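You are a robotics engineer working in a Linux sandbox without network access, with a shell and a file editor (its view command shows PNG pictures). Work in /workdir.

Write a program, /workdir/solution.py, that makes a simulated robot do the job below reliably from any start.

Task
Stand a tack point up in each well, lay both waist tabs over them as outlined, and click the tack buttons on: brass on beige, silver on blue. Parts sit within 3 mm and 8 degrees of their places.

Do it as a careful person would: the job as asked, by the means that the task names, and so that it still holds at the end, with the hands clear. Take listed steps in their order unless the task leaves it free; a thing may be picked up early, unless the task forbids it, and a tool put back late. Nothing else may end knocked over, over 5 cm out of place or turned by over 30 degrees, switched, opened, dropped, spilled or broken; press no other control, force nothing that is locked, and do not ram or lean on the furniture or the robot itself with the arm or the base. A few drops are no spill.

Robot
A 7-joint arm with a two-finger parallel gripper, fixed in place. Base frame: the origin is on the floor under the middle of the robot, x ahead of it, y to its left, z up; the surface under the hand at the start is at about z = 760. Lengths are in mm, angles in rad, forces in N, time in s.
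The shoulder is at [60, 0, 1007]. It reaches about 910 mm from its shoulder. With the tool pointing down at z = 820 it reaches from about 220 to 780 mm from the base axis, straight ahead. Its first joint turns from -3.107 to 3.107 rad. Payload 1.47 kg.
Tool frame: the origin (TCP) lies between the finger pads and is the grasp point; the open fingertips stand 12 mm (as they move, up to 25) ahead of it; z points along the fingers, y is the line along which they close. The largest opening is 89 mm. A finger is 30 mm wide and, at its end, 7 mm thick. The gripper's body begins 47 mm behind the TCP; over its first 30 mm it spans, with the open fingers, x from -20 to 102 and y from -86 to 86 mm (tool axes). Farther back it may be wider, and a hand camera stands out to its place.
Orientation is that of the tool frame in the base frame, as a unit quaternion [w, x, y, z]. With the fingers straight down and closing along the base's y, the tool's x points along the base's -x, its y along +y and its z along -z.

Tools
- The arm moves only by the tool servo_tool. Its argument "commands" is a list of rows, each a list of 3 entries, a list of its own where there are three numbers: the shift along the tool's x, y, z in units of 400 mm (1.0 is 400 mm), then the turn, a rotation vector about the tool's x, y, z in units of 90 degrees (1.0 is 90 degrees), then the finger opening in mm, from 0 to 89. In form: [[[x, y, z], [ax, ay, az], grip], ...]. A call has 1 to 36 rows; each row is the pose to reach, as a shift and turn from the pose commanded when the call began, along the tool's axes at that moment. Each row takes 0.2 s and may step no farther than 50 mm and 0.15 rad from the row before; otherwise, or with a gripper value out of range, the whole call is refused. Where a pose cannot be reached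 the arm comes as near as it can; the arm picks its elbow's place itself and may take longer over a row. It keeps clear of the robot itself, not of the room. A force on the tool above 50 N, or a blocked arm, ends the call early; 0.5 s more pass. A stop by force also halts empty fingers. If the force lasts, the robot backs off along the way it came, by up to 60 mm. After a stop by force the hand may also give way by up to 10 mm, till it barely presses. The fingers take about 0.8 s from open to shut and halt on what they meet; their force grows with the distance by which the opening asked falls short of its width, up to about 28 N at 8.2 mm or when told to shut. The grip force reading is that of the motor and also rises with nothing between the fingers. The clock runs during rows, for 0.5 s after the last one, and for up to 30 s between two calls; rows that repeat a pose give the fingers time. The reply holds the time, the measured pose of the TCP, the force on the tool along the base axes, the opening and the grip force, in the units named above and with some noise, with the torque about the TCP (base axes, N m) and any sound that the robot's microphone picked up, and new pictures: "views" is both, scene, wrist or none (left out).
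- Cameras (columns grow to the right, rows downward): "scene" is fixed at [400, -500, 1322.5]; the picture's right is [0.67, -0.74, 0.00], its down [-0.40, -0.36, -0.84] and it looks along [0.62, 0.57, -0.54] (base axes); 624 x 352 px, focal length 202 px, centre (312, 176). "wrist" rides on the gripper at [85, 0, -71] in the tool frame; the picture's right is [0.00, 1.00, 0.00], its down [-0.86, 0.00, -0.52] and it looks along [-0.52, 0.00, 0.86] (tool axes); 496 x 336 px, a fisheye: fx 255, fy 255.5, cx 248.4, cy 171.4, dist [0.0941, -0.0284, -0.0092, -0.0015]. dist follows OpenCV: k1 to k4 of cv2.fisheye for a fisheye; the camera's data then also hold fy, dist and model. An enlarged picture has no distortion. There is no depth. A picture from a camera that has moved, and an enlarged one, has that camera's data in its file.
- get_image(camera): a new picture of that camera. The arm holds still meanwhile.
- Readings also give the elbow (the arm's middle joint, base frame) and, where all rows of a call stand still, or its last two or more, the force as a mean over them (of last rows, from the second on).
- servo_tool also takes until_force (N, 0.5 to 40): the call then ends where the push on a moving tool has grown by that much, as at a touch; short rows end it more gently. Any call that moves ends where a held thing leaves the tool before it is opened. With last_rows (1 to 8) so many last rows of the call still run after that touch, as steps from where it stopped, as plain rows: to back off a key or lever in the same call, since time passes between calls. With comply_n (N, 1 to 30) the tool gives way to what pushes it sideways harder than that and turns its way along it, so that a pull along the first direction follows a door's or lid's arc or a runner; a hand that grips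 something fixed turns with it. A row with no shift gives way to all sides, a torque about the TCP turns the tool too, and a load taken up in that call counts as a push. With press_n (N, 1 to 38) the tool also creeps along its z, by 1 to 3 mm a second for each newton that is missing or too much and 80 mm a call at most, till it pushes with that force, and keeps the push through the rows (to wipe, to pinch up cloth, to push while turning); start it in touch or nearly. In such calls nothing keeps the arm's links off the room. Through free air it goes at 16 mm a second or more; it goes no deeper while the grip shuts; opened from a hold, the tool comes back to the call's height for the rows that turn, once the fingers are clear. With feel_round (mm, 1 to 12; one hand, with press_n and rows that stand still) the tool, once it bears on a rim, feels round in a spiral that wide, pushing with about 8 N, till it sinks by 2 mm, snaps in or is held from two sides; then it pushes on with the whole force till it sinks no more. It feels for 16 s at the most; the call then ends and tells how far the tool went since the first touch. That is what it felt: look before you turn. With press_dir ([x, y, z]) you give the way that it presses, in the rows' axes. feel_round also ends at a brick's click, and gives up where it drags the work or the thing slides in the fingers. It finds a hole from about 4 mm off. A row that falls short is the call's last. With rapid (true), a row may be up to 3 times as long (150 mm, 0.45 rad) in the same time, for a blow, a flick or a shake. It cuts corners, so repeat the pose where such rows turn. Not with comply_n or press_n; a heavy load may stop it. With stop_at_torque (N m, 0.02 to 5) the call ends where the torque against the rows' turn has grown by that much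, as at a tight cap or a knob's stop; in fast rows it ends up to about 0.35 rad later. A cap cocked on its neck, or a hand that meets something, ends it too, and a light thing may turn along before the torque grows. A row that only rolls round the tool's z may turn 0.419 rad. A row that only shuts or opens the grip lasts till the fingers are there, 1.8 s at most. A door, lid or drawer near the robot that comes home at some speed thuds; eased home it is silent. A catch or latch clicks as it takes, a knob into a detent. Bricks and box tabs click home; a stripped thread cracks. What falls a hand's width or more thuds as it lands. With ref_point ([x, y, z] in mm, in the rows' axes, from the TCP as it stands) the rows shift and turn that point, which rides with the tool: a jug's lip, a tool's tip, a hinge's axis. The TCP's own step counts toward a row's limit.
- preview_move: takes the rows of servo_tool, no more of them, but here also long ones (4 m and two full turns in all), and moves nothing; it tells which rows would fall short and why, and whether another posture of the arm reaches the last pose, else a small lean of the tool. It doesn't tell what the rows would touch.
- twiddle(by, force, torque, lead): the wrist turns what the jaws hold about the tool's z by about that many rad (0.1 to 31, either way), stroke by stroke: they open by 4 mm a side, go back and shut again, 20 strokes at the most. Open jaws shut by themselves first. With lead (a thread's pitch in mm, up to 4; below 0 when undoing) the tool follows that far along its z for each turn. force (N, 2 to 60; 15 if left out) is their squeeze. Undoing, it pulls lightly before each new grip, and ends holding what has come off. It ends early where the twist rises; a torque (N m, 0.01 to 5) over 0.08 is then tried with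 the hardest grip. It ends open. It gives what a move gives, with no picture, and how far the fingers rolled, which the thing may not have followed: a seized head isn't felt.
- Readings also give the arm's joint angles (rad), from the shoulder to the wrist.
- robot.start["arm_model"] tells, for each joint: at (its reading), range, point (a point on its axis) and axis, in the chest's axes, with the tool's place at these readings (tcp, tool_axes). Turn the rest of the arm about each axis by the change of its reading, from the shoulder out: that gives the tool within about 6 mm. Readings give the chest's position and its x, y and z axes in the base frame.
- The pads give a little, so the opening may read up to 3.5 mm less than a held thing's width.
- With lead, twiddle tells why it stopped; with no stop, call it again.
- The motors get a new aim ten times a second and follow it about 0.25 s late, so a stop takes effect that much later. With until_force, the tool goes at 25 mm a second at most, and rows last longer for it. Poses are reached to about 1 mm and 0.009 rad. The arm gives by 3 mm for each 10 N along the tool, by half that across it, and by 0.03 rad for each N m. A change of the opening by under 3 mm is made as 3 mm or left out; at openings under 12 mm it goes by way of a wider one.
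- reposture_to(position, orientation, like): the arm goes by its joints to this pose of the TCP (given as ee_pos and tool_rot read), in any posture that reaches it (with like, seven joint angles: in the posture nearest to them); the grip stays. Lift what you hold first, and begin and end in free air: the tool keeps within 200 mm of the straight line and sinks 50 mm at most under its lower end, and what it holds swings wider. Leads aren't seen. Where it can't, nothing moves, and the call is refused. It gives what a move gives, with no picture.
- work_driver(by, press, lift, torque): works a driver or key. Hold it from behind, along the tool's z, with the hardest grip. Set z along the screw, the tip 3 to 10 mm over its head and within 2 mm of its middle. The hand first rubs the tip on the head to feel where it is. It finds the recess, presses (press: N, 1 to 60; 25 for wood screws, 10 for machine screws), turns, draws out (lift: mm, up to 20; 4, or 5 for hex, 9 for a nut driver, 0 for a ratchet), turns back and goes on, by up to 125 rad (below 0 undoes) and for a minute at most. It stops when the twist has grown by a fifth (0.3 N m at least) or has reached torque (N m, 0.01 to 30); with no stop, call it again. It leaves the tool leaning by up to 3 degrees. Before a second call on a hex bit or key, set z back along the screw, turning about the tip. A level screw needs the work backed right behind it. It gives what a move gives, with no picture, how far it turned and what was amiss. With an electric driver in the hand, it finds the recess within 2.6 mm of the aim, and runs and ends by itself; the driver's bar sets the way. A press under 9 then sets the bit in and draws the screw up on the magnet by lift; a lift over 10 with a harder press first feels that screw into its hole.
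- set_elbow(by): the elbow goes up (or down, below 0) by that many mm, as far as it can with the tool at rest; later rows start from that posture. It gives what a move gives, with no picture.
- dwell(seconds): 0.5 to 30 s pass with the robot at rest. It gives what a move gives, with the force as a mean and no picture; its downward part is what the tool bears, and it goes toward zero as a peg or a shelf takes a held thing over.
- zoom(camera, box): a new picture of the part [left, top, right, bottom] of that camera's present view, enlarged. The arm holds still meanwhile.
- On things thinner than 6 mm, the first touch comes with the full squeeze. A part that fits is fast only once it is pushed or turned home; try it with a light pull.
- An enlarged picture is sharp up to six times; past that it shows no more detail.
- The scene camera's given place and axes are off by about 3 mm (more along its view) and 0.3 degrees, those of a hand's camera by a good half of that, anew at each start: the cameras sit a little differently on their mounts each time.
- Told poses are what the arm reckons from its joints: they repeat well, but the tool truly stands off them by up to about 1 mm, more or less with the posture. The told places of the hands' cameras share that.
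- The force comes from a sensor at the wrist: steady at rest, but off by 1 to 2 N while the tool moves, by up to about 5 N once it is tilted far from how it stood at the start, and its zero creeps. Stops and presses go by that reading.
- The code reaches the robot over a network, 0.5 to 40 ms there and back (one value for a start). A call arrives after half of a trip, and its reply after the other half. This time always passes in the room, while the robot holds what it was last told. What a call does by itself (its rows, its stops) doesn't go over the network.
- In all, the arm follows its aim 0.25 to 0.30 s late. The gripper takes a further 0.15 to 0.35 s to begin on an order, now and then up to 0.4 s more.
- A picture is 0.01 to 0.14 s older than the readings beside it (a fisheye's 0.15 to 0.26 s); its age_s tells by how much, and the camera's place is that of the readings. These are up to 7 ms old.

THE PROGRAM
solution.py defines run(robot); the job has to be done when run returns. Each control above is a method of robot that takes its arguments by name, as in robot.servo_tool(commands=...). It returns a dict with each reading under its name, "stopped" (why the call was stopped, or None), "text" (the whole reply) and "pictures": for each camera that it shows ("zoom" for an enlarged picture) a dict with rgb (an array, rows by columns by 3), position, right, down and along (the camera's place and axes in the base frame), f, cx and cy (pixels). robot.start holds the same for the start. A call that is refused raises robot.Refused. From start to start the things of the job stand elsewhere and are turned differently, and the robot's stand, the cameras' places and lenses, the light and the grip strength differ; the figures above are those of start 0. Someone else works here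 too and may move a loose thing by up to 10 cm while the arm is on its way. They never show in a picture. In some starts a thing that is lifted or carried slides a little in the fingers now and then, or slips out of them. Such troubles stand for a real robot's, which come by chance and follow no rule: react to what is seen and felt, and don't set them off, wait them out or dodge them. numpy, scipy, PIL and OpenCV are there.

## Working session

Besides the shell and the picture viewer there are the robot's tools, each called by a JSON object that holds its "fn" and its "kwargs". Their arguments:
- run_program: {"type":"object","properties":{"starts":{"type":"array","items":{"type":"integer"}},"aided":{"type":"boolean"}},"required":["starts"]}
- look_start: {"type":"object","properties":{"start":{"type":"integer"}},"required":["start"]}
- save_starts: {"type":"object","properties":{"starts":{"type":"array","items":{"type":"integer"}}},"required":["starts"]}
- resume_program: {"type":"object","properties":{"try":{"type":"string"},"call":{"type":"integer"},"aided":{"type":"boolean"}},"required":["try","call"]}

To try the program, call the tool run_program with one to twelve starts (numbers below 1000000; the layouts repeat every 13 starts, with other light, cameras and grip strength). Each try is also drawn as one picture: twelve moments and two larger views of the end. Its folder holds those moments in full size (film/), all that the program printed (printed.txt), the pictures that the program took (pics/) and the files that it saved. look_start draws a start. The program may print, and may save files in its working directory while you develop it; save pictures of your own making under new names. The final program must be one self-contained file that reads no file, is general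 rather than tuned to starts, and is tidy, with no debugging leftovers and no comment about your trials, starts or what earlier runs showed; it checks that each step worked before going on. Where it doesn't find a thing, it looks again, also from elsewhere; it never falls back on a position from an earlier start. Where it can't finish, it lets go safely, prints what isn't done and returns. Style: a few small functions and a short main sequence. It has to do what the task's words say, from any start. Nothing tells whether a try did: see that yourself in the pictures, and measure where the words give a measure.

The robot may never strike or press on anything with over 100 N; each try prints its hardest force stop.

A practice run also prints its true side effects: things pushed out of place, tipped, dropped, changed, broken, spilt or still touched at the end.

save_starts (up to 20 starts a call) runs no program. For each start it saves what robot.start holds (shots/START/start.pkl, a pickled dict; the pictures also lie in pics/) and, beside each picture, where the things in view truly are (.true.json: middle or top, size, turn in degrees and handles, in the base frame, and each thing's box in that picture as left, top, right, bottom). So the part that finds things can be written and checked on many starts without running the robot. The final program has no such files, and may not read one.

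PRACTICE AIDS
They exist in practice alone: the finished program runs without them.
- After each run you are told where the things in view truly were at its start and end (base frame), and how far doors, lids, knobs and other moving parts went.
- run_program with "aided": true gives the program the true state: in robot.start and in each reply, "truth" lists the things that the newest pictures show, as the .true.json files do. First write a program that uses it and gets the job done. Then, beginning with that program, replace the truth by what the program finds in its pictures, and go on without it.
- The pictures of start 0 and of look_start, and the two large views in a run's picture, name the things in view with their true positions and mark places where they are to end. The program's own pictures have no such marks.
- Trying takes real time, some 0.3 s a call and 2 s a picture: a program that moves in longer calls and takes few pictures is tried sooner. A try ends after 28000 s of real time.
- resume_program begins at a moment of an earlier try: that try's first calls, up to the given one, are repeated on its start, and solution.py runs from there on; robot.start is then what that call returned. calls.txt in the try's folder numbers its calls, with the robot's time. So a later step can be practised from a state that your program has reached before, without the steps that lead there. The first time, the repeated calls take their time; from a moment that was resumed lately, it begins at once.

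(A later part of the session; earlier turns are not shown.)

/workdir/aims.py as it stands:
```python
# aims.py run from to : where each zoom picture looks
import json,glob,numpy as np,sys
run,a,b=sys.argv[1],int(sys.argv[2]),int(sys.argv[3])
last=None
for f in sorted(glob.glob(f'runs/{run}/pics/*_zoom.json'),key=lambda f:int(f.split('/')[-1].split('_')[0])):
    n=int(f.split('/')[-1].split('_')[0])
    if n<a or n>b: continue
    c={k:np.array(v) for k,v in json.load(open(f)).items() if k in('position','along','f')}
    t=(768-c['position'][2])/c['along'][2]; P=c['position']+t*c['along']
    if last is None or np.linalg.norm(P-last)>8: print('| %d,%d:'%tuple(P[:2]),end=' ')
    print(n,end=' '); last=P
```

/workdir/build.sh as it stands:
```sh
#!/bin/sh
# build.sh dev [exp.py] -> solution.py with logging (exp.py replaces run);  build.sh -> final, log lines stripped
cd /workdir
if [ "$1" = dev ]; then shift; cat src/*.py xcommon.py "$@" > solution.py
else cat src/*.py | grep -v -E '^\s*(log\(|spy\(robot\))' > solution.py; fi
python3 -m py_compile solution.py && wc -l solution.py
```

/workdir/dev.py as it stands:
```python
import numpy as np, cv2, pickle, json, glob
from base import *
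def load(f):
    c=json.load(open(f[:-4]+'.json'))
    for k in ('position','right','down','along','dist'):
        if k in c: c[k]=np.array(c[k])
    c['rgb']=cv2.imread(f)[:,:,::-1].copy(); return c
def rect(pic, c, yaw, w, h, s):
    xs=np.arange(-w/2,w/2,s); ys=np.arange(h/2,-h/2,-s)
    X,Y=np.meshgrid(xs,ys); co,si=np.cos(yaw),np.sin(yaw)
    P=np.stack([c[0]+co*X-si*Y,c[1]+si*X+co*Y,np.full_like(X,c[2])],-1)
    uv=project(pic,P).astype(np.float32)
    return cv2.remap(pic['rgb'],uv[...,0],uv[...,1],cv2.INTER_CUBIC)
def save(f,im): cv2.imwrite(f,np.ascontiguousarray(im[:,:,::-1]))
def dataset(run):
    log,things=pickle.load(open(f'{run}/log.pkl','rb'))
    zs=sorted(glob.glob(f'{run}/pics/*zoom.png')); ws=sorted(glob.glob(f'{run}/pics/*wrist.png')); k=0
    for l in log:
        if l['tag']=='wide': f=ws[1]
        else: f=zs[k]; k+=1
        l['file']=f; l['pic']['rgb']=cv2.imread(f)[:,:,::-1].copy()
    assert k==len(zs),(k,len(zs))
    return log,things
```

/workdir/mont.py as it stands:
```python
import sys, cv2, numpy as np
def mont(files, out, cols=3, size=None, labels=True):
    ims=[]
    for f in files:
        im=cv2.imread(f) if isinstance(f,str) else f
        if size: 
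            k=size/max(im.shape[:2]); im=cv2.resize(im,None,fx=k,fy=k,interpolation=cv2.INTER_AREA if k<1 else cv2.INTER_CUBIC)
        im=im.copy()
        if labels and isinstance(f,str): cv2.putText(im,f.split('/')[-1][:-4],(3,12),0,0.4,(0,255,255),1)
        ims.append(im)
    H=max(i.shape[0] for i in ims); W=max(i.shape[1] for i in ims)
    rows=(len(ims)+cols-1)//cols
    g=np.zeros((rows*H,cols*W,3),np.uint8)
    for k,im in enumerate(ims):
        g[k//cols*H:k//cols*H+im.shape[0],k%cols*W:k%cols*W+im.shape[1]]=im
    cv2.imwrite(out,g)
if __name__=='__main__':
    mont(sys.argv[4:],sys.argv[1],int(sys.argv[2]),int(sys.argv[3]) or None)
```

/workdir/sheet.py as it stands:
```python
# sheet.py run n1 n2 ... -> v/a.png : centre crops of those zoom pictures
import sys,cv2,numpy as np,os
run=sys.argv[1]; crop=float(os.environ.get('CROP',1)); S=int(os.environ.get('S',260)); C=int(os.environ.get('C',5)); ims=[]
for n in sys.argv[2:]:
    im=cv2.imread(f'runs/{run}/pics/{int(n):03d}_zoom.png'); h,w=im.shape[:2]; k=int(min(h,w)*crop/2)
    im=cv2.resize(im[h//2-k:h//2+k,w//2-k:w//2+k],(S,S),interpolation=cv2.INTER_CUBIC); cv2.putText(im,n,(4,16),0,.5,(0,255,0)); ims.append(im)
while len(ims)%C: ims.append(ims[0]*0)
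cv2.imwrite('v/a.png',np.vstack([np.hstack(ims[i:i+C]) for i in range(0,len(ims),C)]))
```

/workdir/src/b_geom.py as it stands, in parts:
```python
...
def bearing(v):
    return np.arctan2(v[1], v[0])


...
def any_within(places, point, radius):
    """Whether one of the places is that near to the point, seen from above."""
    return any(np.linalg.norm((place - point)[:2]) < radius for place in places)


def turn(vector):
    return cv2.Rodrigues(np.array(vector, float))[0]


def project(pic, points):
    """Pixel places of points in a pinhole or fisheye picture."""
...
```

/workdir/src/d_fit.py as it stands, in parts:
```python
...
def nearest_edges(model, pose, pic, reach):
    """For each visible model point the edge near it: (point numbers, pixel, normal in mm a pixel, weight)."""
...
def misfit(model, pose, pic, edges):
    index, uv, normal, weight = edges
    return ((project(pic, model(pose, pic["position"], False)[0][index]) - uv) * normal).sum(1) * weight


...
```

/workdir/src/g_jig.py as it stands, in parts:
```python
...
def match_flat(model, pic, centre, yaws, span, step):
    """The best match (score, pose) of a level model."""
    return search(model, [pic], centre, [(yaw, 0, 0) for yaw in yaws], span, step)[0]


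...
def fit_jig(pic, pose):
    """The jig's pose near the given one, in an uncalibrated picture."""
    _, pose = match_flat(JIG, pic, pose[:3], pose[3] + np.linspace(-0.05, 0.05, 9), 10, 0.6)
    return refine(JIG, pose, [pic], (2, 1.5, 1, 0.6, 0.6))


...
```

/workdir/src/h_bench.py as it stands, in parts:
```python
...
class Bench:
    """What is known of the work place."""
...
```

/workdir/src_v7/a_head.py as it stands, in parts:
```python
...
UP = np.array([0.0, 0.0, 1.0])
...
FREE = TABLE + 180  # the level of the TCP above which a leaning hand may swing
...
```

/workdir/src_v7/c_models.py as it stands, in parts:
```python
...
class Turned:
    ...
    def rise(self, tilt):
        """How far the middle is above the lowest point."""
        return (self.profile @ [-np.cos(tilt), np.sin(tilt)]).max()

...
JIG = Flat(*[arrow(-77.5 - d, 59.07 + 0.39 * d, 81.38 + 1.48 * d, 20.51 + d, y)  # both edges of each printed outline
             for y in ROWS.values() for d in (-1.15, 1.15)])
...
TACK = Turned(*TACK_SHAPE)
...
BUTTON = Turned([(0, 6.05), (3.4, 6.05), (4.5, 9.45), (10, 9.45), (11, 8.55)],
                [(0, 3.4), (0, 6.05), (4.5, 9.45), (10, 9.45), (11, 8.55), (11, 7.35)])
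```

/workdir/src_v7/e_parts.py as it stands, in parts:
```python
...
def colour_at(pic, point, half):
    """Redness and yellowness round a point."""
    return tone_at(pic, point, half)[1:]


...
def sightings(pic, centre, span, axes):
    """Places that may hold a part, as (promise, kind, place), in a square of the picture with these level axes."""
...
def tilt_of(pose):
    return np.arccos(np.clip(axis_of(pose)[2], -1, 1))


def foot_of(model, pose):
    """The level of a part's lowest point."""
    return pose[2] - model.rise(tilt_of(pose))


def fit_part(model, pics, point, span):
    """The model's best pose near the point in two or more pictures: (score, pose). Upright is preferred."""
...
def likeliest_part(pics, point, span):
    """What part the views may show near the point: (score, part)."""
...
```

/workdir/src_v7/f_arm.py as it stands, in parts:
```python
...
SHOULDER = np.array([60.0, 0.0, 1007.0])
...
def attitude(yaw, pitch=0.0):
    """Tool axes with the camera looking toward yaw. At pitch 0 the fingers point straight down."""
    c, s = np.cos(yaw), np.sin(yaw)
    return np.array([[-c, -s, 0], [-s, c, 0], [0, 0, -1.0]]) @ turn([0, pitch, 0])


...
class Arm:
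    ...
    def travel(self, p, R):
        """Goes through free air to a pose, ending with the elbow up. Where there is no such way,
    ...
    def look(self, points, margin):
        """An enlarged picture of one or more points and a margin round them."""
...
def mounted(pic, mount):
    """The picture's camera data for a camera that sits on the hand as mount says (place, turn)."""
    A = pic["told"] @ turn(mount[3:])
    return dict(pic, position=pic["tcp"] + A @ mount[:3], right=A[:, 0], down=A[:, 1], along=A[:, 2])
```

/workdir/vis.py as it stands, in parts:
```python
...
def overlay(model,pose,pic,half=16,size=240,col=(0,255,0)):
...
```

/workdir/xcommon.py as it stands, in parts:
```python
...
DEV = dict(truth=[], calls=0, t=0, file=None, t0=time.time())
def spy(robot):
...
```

View /workdir/v/a.png

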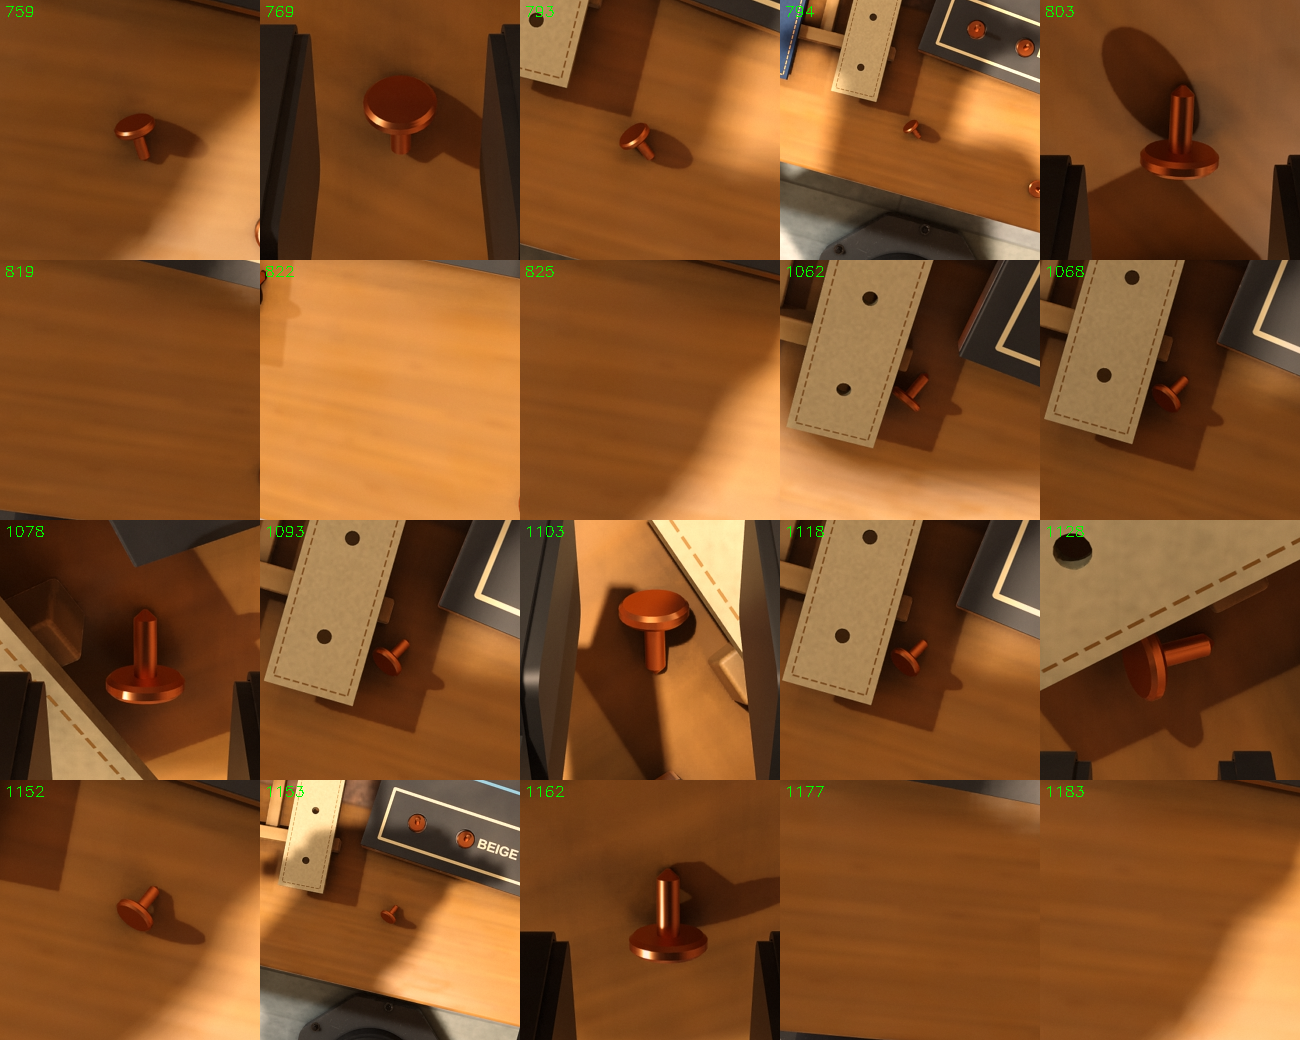

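```bash
cd /workdir && p(){ awk -v a=$1 -v b=$2 '$1>=a && $1<=b {printf "%s:%s:%s  ", $1,$2,$4} END{print "\n"}' runs/055_start107/calls.txt; }; p 763 787; p 797 819; p 1156 1177; grep -v -E '^[0-9]+ [0-9.]+ s [a-z_]+$' runs/055_start107/calls.txt | head -30; cat expR.py
```

```text
763:1351.5:servo_tool  764:1353.5:reposture_to  765:1355.0:dwell  766:1355.1:zoom  767:1357.4:reposture_to  768:1358.9:dwell  769:1358.9:zoom  770:1361.2:reposture_to  771:1362.8:dwell  772:1362.8:zoom  773:1365.8:zoom  774:1368.5:servo_tool  775:1371.7:reposture_to  776:1373.2:dwell  777:1379.8:servo_tool  778:1382.3:servo_tool  779:1382.3:zoom  780:1384.0:servo_tool  781:1387.3:servo_tool  782:1389.1:servo_tool  783:1391.1:servo_tool  784:1393.0:servo_tool  785:1396.0:reposture_to  786:1397.6:dwell  787:1397.6:zoom  

797:1412.3:reposture_to  798:1413.8:dwell  799:1413.8:zoom  800:1414.0:zoom  801:1416.0:servo_tool  802:1417.4:servo_tool  803:1418.7:reposture_to  804:1420.2:dwell  805:1420.2:zoom  806:1422.1:reposture_to  807:1423.6:dwell  808:1423.7:zoom  809:1425.5:reposture_to  810:1427.1:dwell  811:1427.1:zoom  812:1430.0:zoom  813:1432.4:servo_tool  814:1434.0:reposture_to  815:1435.5:dwell  816:1436.7:servo_tool  817:1439.1:servo_tool  818:1439.1:zoom  819:1440.8:servo_tool  

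1156:2034.3:servo_tool  1157:2036.2:servo_tool  1158:2038.0:servo_tool  1159:2039.8:reposture_to  1160:2041.3:dwell  1161:2042.5:servo_tool  1162:2045.4:servo_tool  1163:2049.5:servo_tool  1164:2051.4:servo_tool  1165:2053.4:servo_tool  1166:2054.6:servo_tool  1167:2056.5:servo_tool  1168:2057.9:servo_tool  1169:2059.0:reposture_to  1170:2060.6:dwell  1171:2060.6:zoom  1172:2062.5:reposture_to  1173:2064.0:dwell  1174:2064.1:zoom  1175:2066.0:reposture_to  1176:2067.6:dwell  1177:2067.6:zoom  


_run = run
def run(robot):
    if robot.start['t'] > 1:
        r = robot.dwell(seconds=0.5); r['pictures'] = robot.get_image(camera='wrist')['pictures']
        robot.start = r
    _run(robot)
```

```bash
cd /workdir && python3 aims.py 055_start109 850 1505 | fold -w 4000
```

```text
| 344,367: 854 855 856 857 | 525,209: 860 861 862 863 | 679,390: 866 867 868 869 | 501,547: 872 873 874 875 | 316,704: 879 880 881 882 | 162,523: 885 886 887 888 | 586,661: 892 895 898 | 647,519: 902 905 908 | 437,482: 913 916 919 | 467,457: 923 926 929 | 87,443: 933 936 939 | 318,231: 943 946 950 | 343,462: 954 957 960 | 597,647: 964 967 970 | 366,301: 976 977 978 979 | 548,142: 982 983 985 986 | 703,325: 989 990 991 992 | 521,482: 995 996 997 998 | 340,637: 1001 1002 1003 1004 | 184,458: 1007 1008 1009 1010 | 448,470: 1014 1017 1020 | 421,497: 1024 1027 1031 | 430,494: 1035 1038 1041 | 377,457: 1045 1048 1051 | 448,388: 1055 1058 1061 | 407,429: 1065 1068 1071 | 441,380: 1075 1078 1081 | 400,420: 1086 1089 1092 | 379,443: 1096 1099 1102 | 387,451: 1106 1109 1112 | 377,469: 1116 1119 1122 | 197,228: 1126 1129 1132 | 361,349: 1139 1140 1141 1142 | 542,191: 1145 1146 1147 1148 | 699,373: 1151 1152 1153 1154 | 518,530: 1157 1158 1159 1160 | 336,687: 1163 1164 1165 1166 | 179,506: 1169 1170 1171 1172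 | 451,469: 1176 1179 1182 | 422,498: 1186 1189 1192 | 449,385: 1196 1199 1202 | 378,455: 1207 1210 1213 | 407,425: 1217 1220 1223 | 654,424: 1227 1230 1233 | 549,673: 1237 1240 1243 | 660,514: 1247 1250 1253 | 436,482: 1257 1260 1264 | 563,651: 1268 1271 1274 | 331,221: 1278 1281 1284 | 218,557: 1288 1291 1294 | 461,460: 1298 1301 1304 | 342,463: 1308 1311 1314 | 509,520: 1319 1322 1325 | 461,370: 1329 1332 1335 | 337,344: 1341 1342 1343 1344 | 519,187: 1347 1348 1349 1350 | 675,370: 1353 1354 1355 1356 | 495,526: 1359 1360 1361 1362 | 311,684: 1365 1366 1367 1368 | 154,503: 1371 1372 1373 1374 | 371,448: 1379 1382 1385 | 402,417: 1389 1392 1395 | 443,377: 1399 1402 1405 | 651,522: 1409 1412 1415 | 315,218: 1419 1422 1425 | 418,405: 1429 1432 1435 | 389,434: 1439 1443 1446 | 411,217: 1450 1453 1456 | 608,113: 1460 1463 1466 | 207,325: 1470 1473 1476 | 335,532: 1480 1483 1486 | 434,92: 1490 1493 1496 | 460,341: 1501 1504 
```

```bash
cd /workdir && cat > seq.py <<'E'
# seq.py run pic_from pic_to : the calls between two pictures
import glob,sys
run,a,b=sys.argv[1],int(sys.argv[2]),int(sys.argv[3])
pics=sorted(int(f.split('/')[-1].split('_')[0]) for f in glob.glob(f'runs/{run}/pics/*_zoom.json'))
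calls=[l.split() for l in open(f'runs/{run}/calls.txt')]
z=[i for i,c in enumerate(calls) if c[3]=='zoom']; M=dict(zip(z,pics))
i0,i1=z[pics.index(a)],z[pics.index(b)]
print(len(pics),len(z),' '.join('%s:%s%s(%.1f)'%(c[0],c[3][:3],'#%d'%M[i] if i in M else '',float(c[1])-float(calls[i-1][1])) for i,c in enumerate(calls) if i0<=i<=i1),'\n')
E
python3 seq.py 055_start107 763 787; python3 seq.py 055_start107 797 819; python3 seq.py 055_start107 1156 1177; python3 seq.py 055_start107 1217 1242; CROP=0.9 C=3 S=400 python3 sheet.py 055_start109 1227 1230 1233; cp v/a.png v/b.png
```

```text
569 569 702:zoo#763(0.1) 703:ser(2.0) 704:rep(1.7) 705:dwe(1.6) 706:ser(4.2) 707:ser(2.6) 708:zoo#769(0.0) 709:ser(1.7) 710:ser(3.4) 711:ser(1.9) 712:ser(2.0) 713:ser(1.6) 714:rep(1.9) 715:dwe(1.5) 716:ser(4.3) 717:ser(3.2) 718:ser(3.7) 719:ser(2.0) 720:ser(1.9) 721:ser(1.6) 722:ser(2.4) 723:rep(0.9) 724:dwe(1.5) 725:zoo#787(0.1) 

569 569 735:zoo#797(0.0) 736:ser(2.1) 737:rep(3.2) 738:dwe(1.6) 739:ser(1.1) 740:ser(2.7) 741:zoo#803(0.0) 742:ser(1.7) 743:ser(3.4) 744:ser(1.5) 745:ser(2.0) 746:ser(1.2) 747:ser(1.5) 748:rep(2.3) 749:dwe(1.6) 750:ser(1.5) 751:ser(2.1) 752:ser(1.2) 753:ser(2.2) 754:rep(3.3) 755:dwe(1.6) 756:zoo#819(0.0) 

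569 569 1087:zoo#1156(0.0) 1088:ser(2.2) 1089:rep(1.6) 1090:dwe(1.5) 1091:ser(1.2) 1092:ser(2.6) 1093:zoo#1162(0.1) 1094:ser(1.6) 1095:ser(3.4) 1096:ser(1.8) 1097:ser(2.0) 1098:ser(1.1) 1099:ser(1.6) 1100:rep(2.0) 1101:dwe(1.6) 1102:ser(2.1) 1103:ser(1.2) 1104:ser(2.2) 1105:rep(1.3) 1106:dwe(1.5) 1107:zoo#1177(0.1) 

569 569 1147:zoo#1217(0.1) 1148:ser(2.2) 1149:rep(1.5) 1150:dwe(1.6) 1151:ser(6.0) 1152:ser(2.7) 1153:zoo#1224(0.0) 1154:ser(1.7) 1155:ser(3.4) 1156:ser(1.8) 1157:ser(1.9) 1158:ser(1.8) 1159:rep(1.8) 1160:dwe(1.5) 1161:ser(1.2) 1162:ser(2.9) 1163:ser(4.1) 1164:ser(1.9) 1165:ser(2.0) 1166:ser(1.2) 1167:ser(1.9) 1168:ser(1.4) 1169:rep(1.1) 1170:dwe(1.6) 1171:zoo#1242(0.0) 
```

View /workdir/v/b.png

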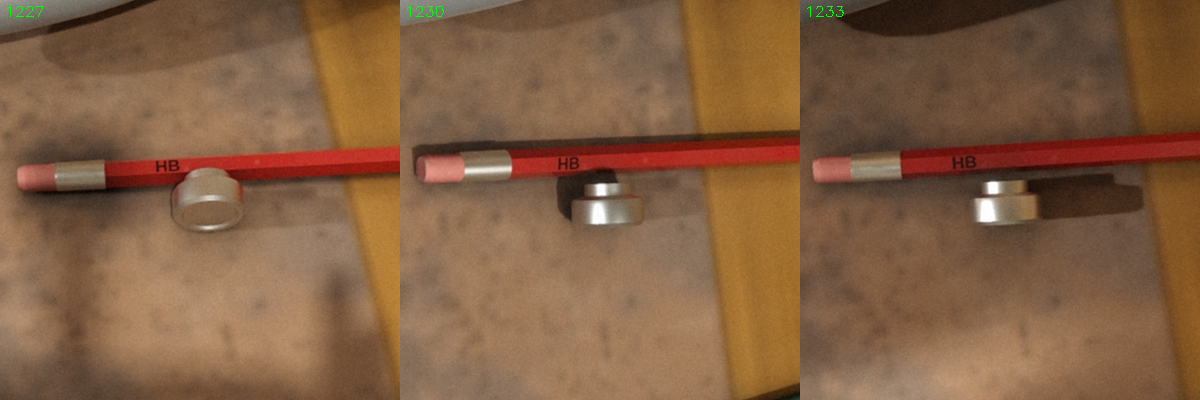

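```bash
cd /workdir && cat >> vis.py <<'E'
def raw_pics(run):
    """pictures of a final-style run with the calibration redone; returns ({number: pic}, jig pose)"""
    import os
    A=np.array([[0,1,0],[-0.857,0,-0.515],[-0.515,0,0.857]]).T; tm=np.r_[np.array([85,0,-71.])@A,0,0,0]
    def get(n,tag='zoom'):
        p=load(f'/workdir/runs/{run}/pics/{n:03d}_{tag}.png'); told=np.c_[p['right'],p['down'],p['along']]
        return dict(p,tcp=p['position']-told@tm[:3],told=told)
    ns=sorted(int(f.split('/')[-1].split('_')[0]) for f in glob.glob(f'/workdir/runs/{run}/pics/*_zoom.json'))
    f=f'/workdir/runs/{run}/cal.npy'
    if not os.path.exists(f):
        pics=[get(n) for n in ns[:4]]; p=pics[0]; c=p['position']+p['along']*(773-p['position'][2])/p['along'][2]
        _,pose=match_flat(JIG,p,c,np.arange(0,2*np.pi,0.05),40,1.6)
        fits=[fit_jig(pic,pose) for pic in pics]; edges=[nearest_edges(JIG,fit,pic,0.6) for (_,fit),pic in zip(fits,pics)]
        def errors(x):
            seen=[misfit(JIG,np.r_[x[6:],0,0],mounted(pic,x[:6]),e) for pic,e in zip(pics,edges)]
            return np.concatenate(seen+[(x[:6]-tm)/np.repeat([4,0.01],3),[10*(x[8]-773)]])
        r=least_squares(errors,np.r_[tm,fits[0][1][:4]],x_scale='jac'); print('cal',r.fun.std(),r.x); np.save(f,r.x)
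    x=np.load(f)
    return (lambda n,tag='zoom': mounted(get(n,tag),x[:6])), np.r_[x[6:],0,0], ns
E
cat > t_109.py <<'E'
from vis import *
get,jig,ns=raw_pics('055_start109')
pics=[get(n) for n in (1227,1230,1233)]; P=np.array([654,424,767.])
for span in (12,28):
    for m in (TACK,BUTTON):
        s,pose=fit_part(m,pics,P,span); print(span,m is TACK,round(s,2),pose,tilt_of(pose),foot_of(m,pose))
    s,part=likeliest_part(pics,P,span); print(s,part.kind.name,[colour_at(p,part.pose[:3],6) for p in pics])
cv2.imwrite('v/a.png',np.hstack([overlay(BUTTON,pose,p,size=400) for p in pics]))
axes=turn(bearing(jig[:3]-SHOULDER)*UP)
for n in ns:
    pic=get(n); t=(767-pic['position'][2])/pic['along'][2]
    if t<430: continue
    uv=project(pic,P); h,w=pic['rgb'].shape[:2]
    if (uv>20).all() and uv[0]<w-20 and uv[1]<h-20:
        print(n,[(round(a,2),k.name[:3],(p-P).round()[:2]) for a,k,p in sightings(pic,P,20,axes)], colour_at(pic,P,6))
E
time python3 t_109.py
```

```text
cal 0.11591076205665828 [   0.16  -35.61 -102.66   -0.      0.01   -0.    439.79  439.2   773.01    5.5 ]
12 True 0.32 [653.32 427.52 772.38   0.74  -1.38] 1.5636063635636737 765.3267640296344
12 False 0.5 [655.29 423.97 769.39   1.01  -1.2 ] 1.5662605791527477 759.9327836238904
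0.4972201883792877 silver button [array([0.34, 0.22], dtype=float32), array([0.15, 0.11], dtype=float32), array([0.32, 0.2 ], dtype=float32)]
28 True 0.32 [653.32 427.52 772.38   0.74  -1.38] 1.5636063635636737 765.3267640296344
28 False 0.5 [655.29 423.97 769.39   1.01  -1.2 ] 1.5662605791527477 759.9327836238904
0.4972201883792877 silver button [array([0.34, 0.22], dtype=float32), array([0.15, 0.11], dtype=float32), array([0.32, 0.2 ], dtype=float32)]
60 [(np.float64(0.19), 'tac', array([ 7., -6.])), (np.float64(0.23), 'tac', array([-0.,  3.])), (np.float32(0.21), 'tac', array([-4., 22.])), (np.float64(0.19), 'bra', array([ 14., -15.])), (np.float64(0.2), 'sil', array([ 14., -15.])), (np.float64(0.32), 'bra', array([ 0., -1.])), (np.float64(0.44), 'sil', array([ 0., -1.])), (np.float32(0.17), 'bra', array([-3., 18.])), (np.float32(0.17), 'sil', array([-3., 18.]))] [0.25 0.15]
62 [(np.float64(0.14), 'tac', array([ 7., -6.])), (np.float64(0.25), 'tac', array([-0.,  3.])), (np.float32(0.2), 'tac', array([-4., 21.])), (np.float64(0.22), 'bra', array([ 14., -15.])), (np.float64(0.24), 'sil', array([ 14., -15.])), (np.float64(0.31), 'bra', array([ 0., -1.])), (np.float64(0.44), 'sil', array([ 0., -1.])), (np.float32(0.19), 'bra', array([-3., 18.])), (np.float32(0.19), 'sil', array([-3., 18.]))] [0.25 0.15]
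218 [(np.float32(0.45), 'tac', array([1., 3.])), (np.float32(0.28), 'tac', array([-5., 10.])), (np.float32(0.17), 'bra', array([2., 0.])), (np.float64(0.29), 'sil', array([2., 0.])), (np.float32(0.04), 'bra', array([-1., 18.])), (np.float32(0.04), 'sil', array([-1., 18.]))] [0.31 0.18]
867 [(np.float64(0.22), 'tac', array([1., 3.])), (np.float64(0.12), 'bra', array([ 12., -14.])), (np.float64(0.13), 'sil', array([ 12., -14.])), (np.float64(0.34), 'bra', array([ 1., -0.])), (np.float64(0.48), 'sil', array([ 1., -0.])), (np.float32(0.19), 'bra', array([-2., 19.])), (np.float32(0.19), 'sil', array([-2., 19.]))] [0.23 0.15]
868 [(np.float64(0.19), 'tac', array([0., 3.])), (np.float64(0.23), 'bra', array([ 12., -11.])), (np.float64(0.24), 'sil', array([ 12., -11.])), (np.float64(0.36), 'bra', array([ 1., -0.])), (np.float64(0.49), 'sil', array([ 1., -0.]))] [0.23 0.16]
869 [(np.float64(0.26), 'tac', array([0., 3.])), (np.float64(0.14), 'bra', array([ 13., -15.])), (np.float64(0.16), 'sil', array([ 13., -15.])), (np.float64(0.22), 'bra', array([ 9., -8.])), (np.float64(0.24), 'sil', array([ 9., -8.])), (np.float64(0.33), 'bra', array([ 1., -0.])), (np.float64(0.46), 'sil', array([ 1., -0.])), (np.float32(0.17), 'bra', array([-2., 19.])), (np.float32(0.17), 'sil', array([-2., 19.]))] [0.24 0.16]
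990 [(np.float64(0.17), 'tac', array([ 8., -6.])), (np.float64(0.29), 'tac', array([0., 3.])), (np.float64(0.35), 'bra', array([ 2., -1.])), (np.float64(0.49), 'sil', array([ 2., -1.])), (np.float32(0.18), 'bra', array([-3., 17.])), (np.float32(0.18), 'sil', array([-3., 17.]))] [0.21 0.13]
992 [(np.float64(0.18), 'tac', array([ 8., -5.])), (np.float64(0.32), 'tac', array([-0.,  3.])), (np.float64(0.34), 'bra', array([ 2., -1.])), (np.float64(0.48), 'sil', array([ 2., -1.])), (np.float32(0.15), 'bra', array([-2., 18.])), (np.float32(0.15), 'sil', array([-2., 18.]))] [0.21 0.14]
997 [(np.float64(0.14), 'tac', array([ 12., -11.])), (np.float64(0.3), 'tac', array([ 1., -2.])), (np.float64(0.15), 'bra', array([ 14., -12.])), (np.float64(0.22), 'sil', array([ 14., -12.])), (np.float64(0.26), 'bra', array([1., 1.])), (np.float64(0.43), 'sil', array([1., 1.])), (np.float32(0.23), 'bra', array([-2., 19.])), (np.float32(0.23), 'sil', array([-2., 19.]))] [0.16 0.11]
1152 [(np.float64(0.3), 'tac', array([ 9., -9.])), (np.float64(0.0), 'tac', array([-7., -4.])), (np.float64(0.27), 'tac', array([-0.,  3.])), (np.float32(0.01), 'tac', array([-7., 19.])), (np.float64(0.16), 'bra', array([ 14., -15.])), (np.float64(0.17), 'sil', array([ 14., -15.])), (np.float64(0.32), 'bra', array([ 0., -1.])), (np.float64(0.45), 'sil', array([ 0., -1.])), (np.float32(0.18), 'bra', array([-2., 18.])), (np.float32(0.18), 'sil', array([-2., 18.]))] [0.23 0.15]
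1154 [(np.float64(0.26), 'tac', array([ 10., -10.])), (np.float64(0.21), 'tac', array([-0.,  3.])), (np.float32(-0.02), 'tac', array([-7., 19.])), (np.float64(0.22), 'bra', array([ 11., -14.])), (np.float64(0.24), 'sil', array([ 11., -14.])), (np.float64(0.33), 'bra', array([ 0., -1.])), (np.float64(0.46), 'sil', array([ 0., -1.])), (np.float32(0.2), 'bra', array([-3., 18.])), (np.float32(0.2), 'sil', array([-3., 18.]))] [0.24 0.15]
1354 [(np.float64(0.28), 'tac', array([0., 3.])), (np.float64(0.33), 'bra', array([ 2., -0.])), (np.float64(0.48), 'sil', array([ 2., -0.])), (np.float32(0.08), 'bra', array([-1., 21.])), (np.float32(0.08), 'sil', array([-1., 21.]))] [0.19 0.13]
1355 [(np.float64(0.24), 'tac', array([ 6., -6.])), (np.float64(0.33), 'tac', array([-0.,  3.])), (np.float32(0.16), 'bra', array([ 12., -13.])), (np.float64(0.21), 'sil', array([ 12., -13.])), (np.float64(0.3), 'bra', array([ 2., -1.])), (np.float64(0.44), 'sil', array([ 2., -1.]))] [0.2  0.13]
1356 [(np.float64(0.16), 'tac', array([ 6., -6.])), (np.float64(0.32), 'tac', array([0., 3.])), (np.float64(0.34), 'bra', array([ 2., -0.])), (np.float64(0.48), 'sil', array([ 2., -0.])), (np.float32(0.2), 'bra', array([-3., 18.])), (np.float32(0.2), 'sil', array([-3., 18.]))] [0.2  0.13]
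real	0m28.846s
user	0m28.705s
sys	0m0.152s
```

View /workdir/v/a.png

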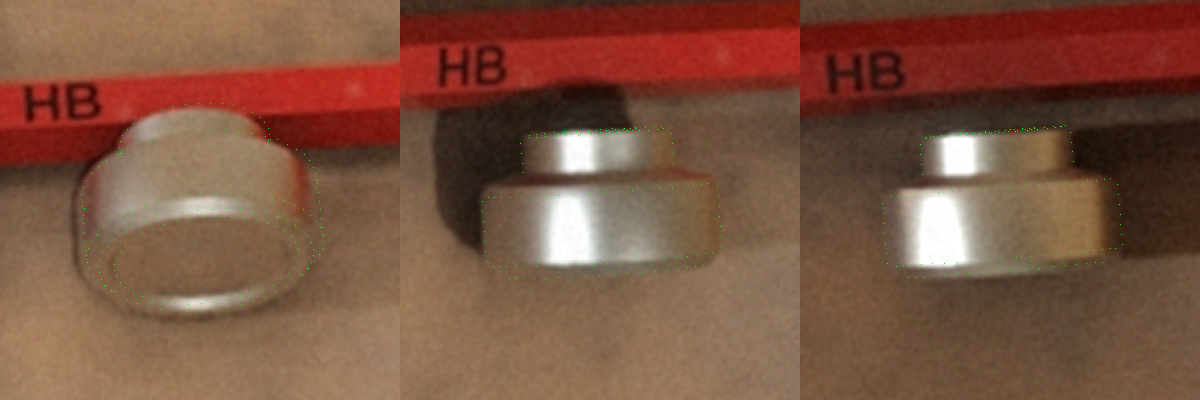

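```bash
cd /workdir && nproc && cat > t_trip.py <<'E'
import os
os.environ['OMP_NUM_THREADS']='1'; os.environ['OPENBLAS_NUM_THREADS']='1'
from vis import *
from multiprocessing import Pool
cv2.setNumThreads(1)
def triples(run):
    get,jig,ns=raw_pics(run); out=[]; cams={}
    for n in ns:
        c=json.load(open(f'runs/{run}/pics/{n:03d}_zoom.json')); cams[n]={k:np.array(c[k]) for k in ('position','along','f')}
    i=4
    while i<len(ns)-2:
        t=ns[i:i+3]; C=[cams[n] for n in t]
        if all(3<=b-a<=5 for a,b in zip(t,t[1:])) and all(c['f']>1100 for c in C):
            P=[get(n) for n in t]
            M=sum(np.eye(3)-np.outer(p['along'],p['along']) for p in P); b=sum((np.eye(3)-np.outer(p['along'],p['along']))@p['position'] for p in P)
            X=np.linalg.lstsq(M,b,rcond=None)[0]
            if max(np.linalg.norm(np.cross(X-p['position'],p['along'])) for p in P)<5 and 755<X[2]<795: out.append((run,t,X,jig)); i+=2
        i+=1
    return out
def work(a):
    run,t,X,jig=a; get=raw_pics(run)[0]; pics=[get(n) for n in t]
    s,part=likeliest_part(pics,X,12)
    if 0.3<s<0.65 and not any_within([X],part.pose[:3],4): s,part=likeliest_part(pics,part.pose[:3],12)
    return dict(run=run,ns=t,X=X,jig=jig,score=s,kind=part.kind.name,pose=part.pose)
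if __name__=='__main__':
    runs=[d.split('/')[-1] for d in sorted(glob.glob('runs/05[345]_start*'))]
    with Pool(os.cpu_count()) as p:
        T=sum(p.map(triples,runs),[]); print(len(T),flush=True)
        pickle.dump(p.map(work,T,chunksize=4),open('trip.pkl','wb'))
E
time timeout 570 python3 t_trip.py 2>&1 | tail -25
```

```text
2
566
real	9m30.013s
user	0m0.396s
sys	0m0.032s
```

```bash
cd /workdir && pkill -f t_trip.py; sed -i 's#pickle.dump(p.map(work,T,chunksize=4),open(.trip.pkl.,.wb.))#R=[]\n        T.sort(key=lambda a: a[0] not in ("055_start109","055_start107"))\n        for r in p.imap(work,T):\n            R.append(r); pickle.dump(R,open("trip.pkl","wb"))#' t_trip.py && tail -8 t_trip.py && (nohup python3 t_trip.py > trip.log 2>&1 &) ; cat expS.py; cat src/i_plan.py | grep -n "log(" ; grep -n "log(" src/j_handle.py src/h_bench.py | cut -c1-220
```

```text
if __name__=='__main__':
    runs=[d.split('/')[-1] for d in sorted(glob.glob('runs/05[345]_start*'))]
    with Pool(os.cpu_count()) as p:
        T=sum(p.map(triples,runs),[]); print(len(T),flush=True)
        R=[]
        T.sort(key=lambda a: a[0] not in ("055_start109","055_start107"))
        for r in p.imap(work,T):
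            R.append(r); pickle.dump(R,open("trip.pkl","wb"))

# dev harness: resume with a known calibration, keyed by the robot's time
CAL = {1478: ([-0.0615, -34.1545, -104.9781, -0.0019, 0.0011, 0.0008], [366.1013, 531.7697, 773.3419, 5.49, 0.0, 0.0], 'the beige tab'),
       732: ([0.171, -36.5188, -103.9375, -0.0017, -0.0012, 0.0003], [346.2175, 490.9455, 773.4533, 5.4582, 0.0, 0.0], 'the blue tab'),
       873: ([0.7831, -37.4829, -104.0166, 0.0029, 0.0003, 0.0041], [212.8994, 524.6091, 773.1435, 5.4927, 0.0, 0.0], 'the beige tab'),
       1168: ([0.0326, -36.1229, -105.4194, 0.0003, 0.0005, 0.0014], [406.1537, 430.0675, 773.1677, 5.4611, 0.0, 0.0], 'the beige tab')}
STOP = None
def run(robot):
    r = robot.dwell(seconds=0.5); r['pictures'] = robot.get_image(camera='wrist')['pictures']
    robot.start = r; spy(robot)
    bench = Bench(Arm(robot)); arm = bench.arm; DEV.update(arm=arm)
    mount, jig, first = CAL[min(CAL, key=lambda t: abs(t - r['t']))]
    arm.mount, bench.jig = np.array(mount), np.array(jig)
    tacks = [(f"tack {n + 1} of the {name} row", stand_tack, (x, y)) for name, y in ROWS.items() for n, x in enumerate(WELLS)]
    tabs = [(f"the {name} tab", lay_tab, (name,)) for name in ROWS]
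    buttons = [(f"{kind.name} {n + 1}", click_button, (kind, name, x))
               for name, kind in (("beige", BRASS), ("blue", SILVER)) for n, x in enumerate(WELLS)]
    steps = tacks + tabs + buttons + [(f"the last check of {label}", *rest) for label, *rest in buttons]
    try:
        for label, step, arguments in steps[[s[0] for s in steps].index(first):]:
            if label == STOP: break
            log("=====", label)
            step(bench, *arguments)
    except Unfinished as e: print(e)
    arm.rise(CARRY + 100); log('end')
HOMES = {1478: (260, 611.5, 49.4), 732: (189, 631, 49), 873: (83.3, 650, 50), 1168: (284, 495, 42.9)}
_take = take_tab
def take_tab(bench, pose, home):
    DEV.setdefault('key', min(CAL, key=lambda t: np.linalg.norm(CAL[t][1][:2] - bench.jig[:2])))
    x, y, yaw = HOMES[DEV['key']]
    return _take(bench, pose, np.array([x, y, 776, np.radians(yaw), 0, 0]) if bench.gap(home[:3]) < 20 else home)
143:    log("grasp", cost(min(options, key=cost)), min(options, key=cost)[0], "w", grasp.width, "pitch", np.degrees(np.arctan2(grasp.R[2, 0], -grasp.R[2, 2])), "rel", np.degrees(grasp.release), "left", np.degrees(grasp.left), "roll", roll(grasp.p, grasp.R), (place - grasp.p) @ grasp.R)
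156:    log("spot", clutter.points[np.unravel_index(merit.argmax(), merit.shape)], room[np.unravel_index(merit.argmax(), merit.shape)])
src/j_handle.py:37:    log("  lower", arm.p - p, (arm.reply["stopped"] or "")[:60])
src/j_handle.py:67:        log("shut", arm.reply["opening"], arm.reply["force"])
src/j_handle.py:81:    log("put back", p)
src/j_handle.py:110:        log("near", score, pose[:3] - part.pose[:3], truth(pose[:3]))
src/j_handle.py:115:    log("picked", holding(bench), arm.reply["opening"])
src/j_handle.py:127:            log("set down", bench.arm.p - p, "roll", roll(p, R), bench.arm.reply["opening"], truth(middle))
src/h_bench.py:51:    log("jig", round(score, 2), round(quality, 2), pose[:2] - known[:2], np.degrees(pose[3] - known[3]).round(2))
src/h_bench.py:52:    log("jigpic", keep(known))
src/h_bench.py:67:    log("jig anew", there, here, pose)
src/h_bench.py:91:    log("survey", len(bench.sightings))
src/h_bench.py:137:            log("try", kind.name, max(s[0] for s in hopes), place[:2])
src/h_bench.py:164:            log("tabs", name, *[(f[0], f[1][:2], colour_at(pic, f[1][:3], 10)) for f in found])
src/h_bench.py:182:    log("tab", round(score, 2), pose[:3], np.degrees(pose[3:]), "level", agreement(TAB, pics, level), level[:3], truth(pose[:3]))
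```

```bash
cd /workdir && cat > exp25.py <<'E'

def run(robot):
    r = robot.dwell(seconds=0.5); r['pictures'] = robot.get_image(camera='wrist')['pictures']
    robot.start = r; spy(robot)
    bench = Bench(Arm(robot)); arm = bench.arm; DEV.update(arm=arm); arm.grip = 0.0
    def tell(tag):
        arm.look(arm.p + 20 * arm.R[:, 2], 25)
        T = [t for t in DEV['truth'] if t['name'] == 'copper tack']
        t = min(T, key=lambda t: np.linalg.norm(np.array(t['centre']) - arm.p))
        print(tag, 't', DEV['t'], 'open', arm.reply['opening'], arm.reply['finger_force'], 'p', arm.p, 'pitch %.2f' % np.arctan2(arm.R[2, 0], -arm.R[2, 2]), 'yz %.2f' % arm.R[2, 1],
              'tack in hand', (np.array(t['centre']) - arm.p) @ arm.R, 'tilt', t['tilt'], arm.reply['stopped'])
    tell('start')
    arm.rise(FREE); tell('risen')
    yaw = bearing(-arm.R[:, 0])
    for k in range(3):
        for pitch in (1.19, -0.2):
            arm.travel(arm.aim[0], attitude(yaw, pitch)); tell('pitch')
E
./build.sh dev exp25.py
```

```text
1483 solution.py
```

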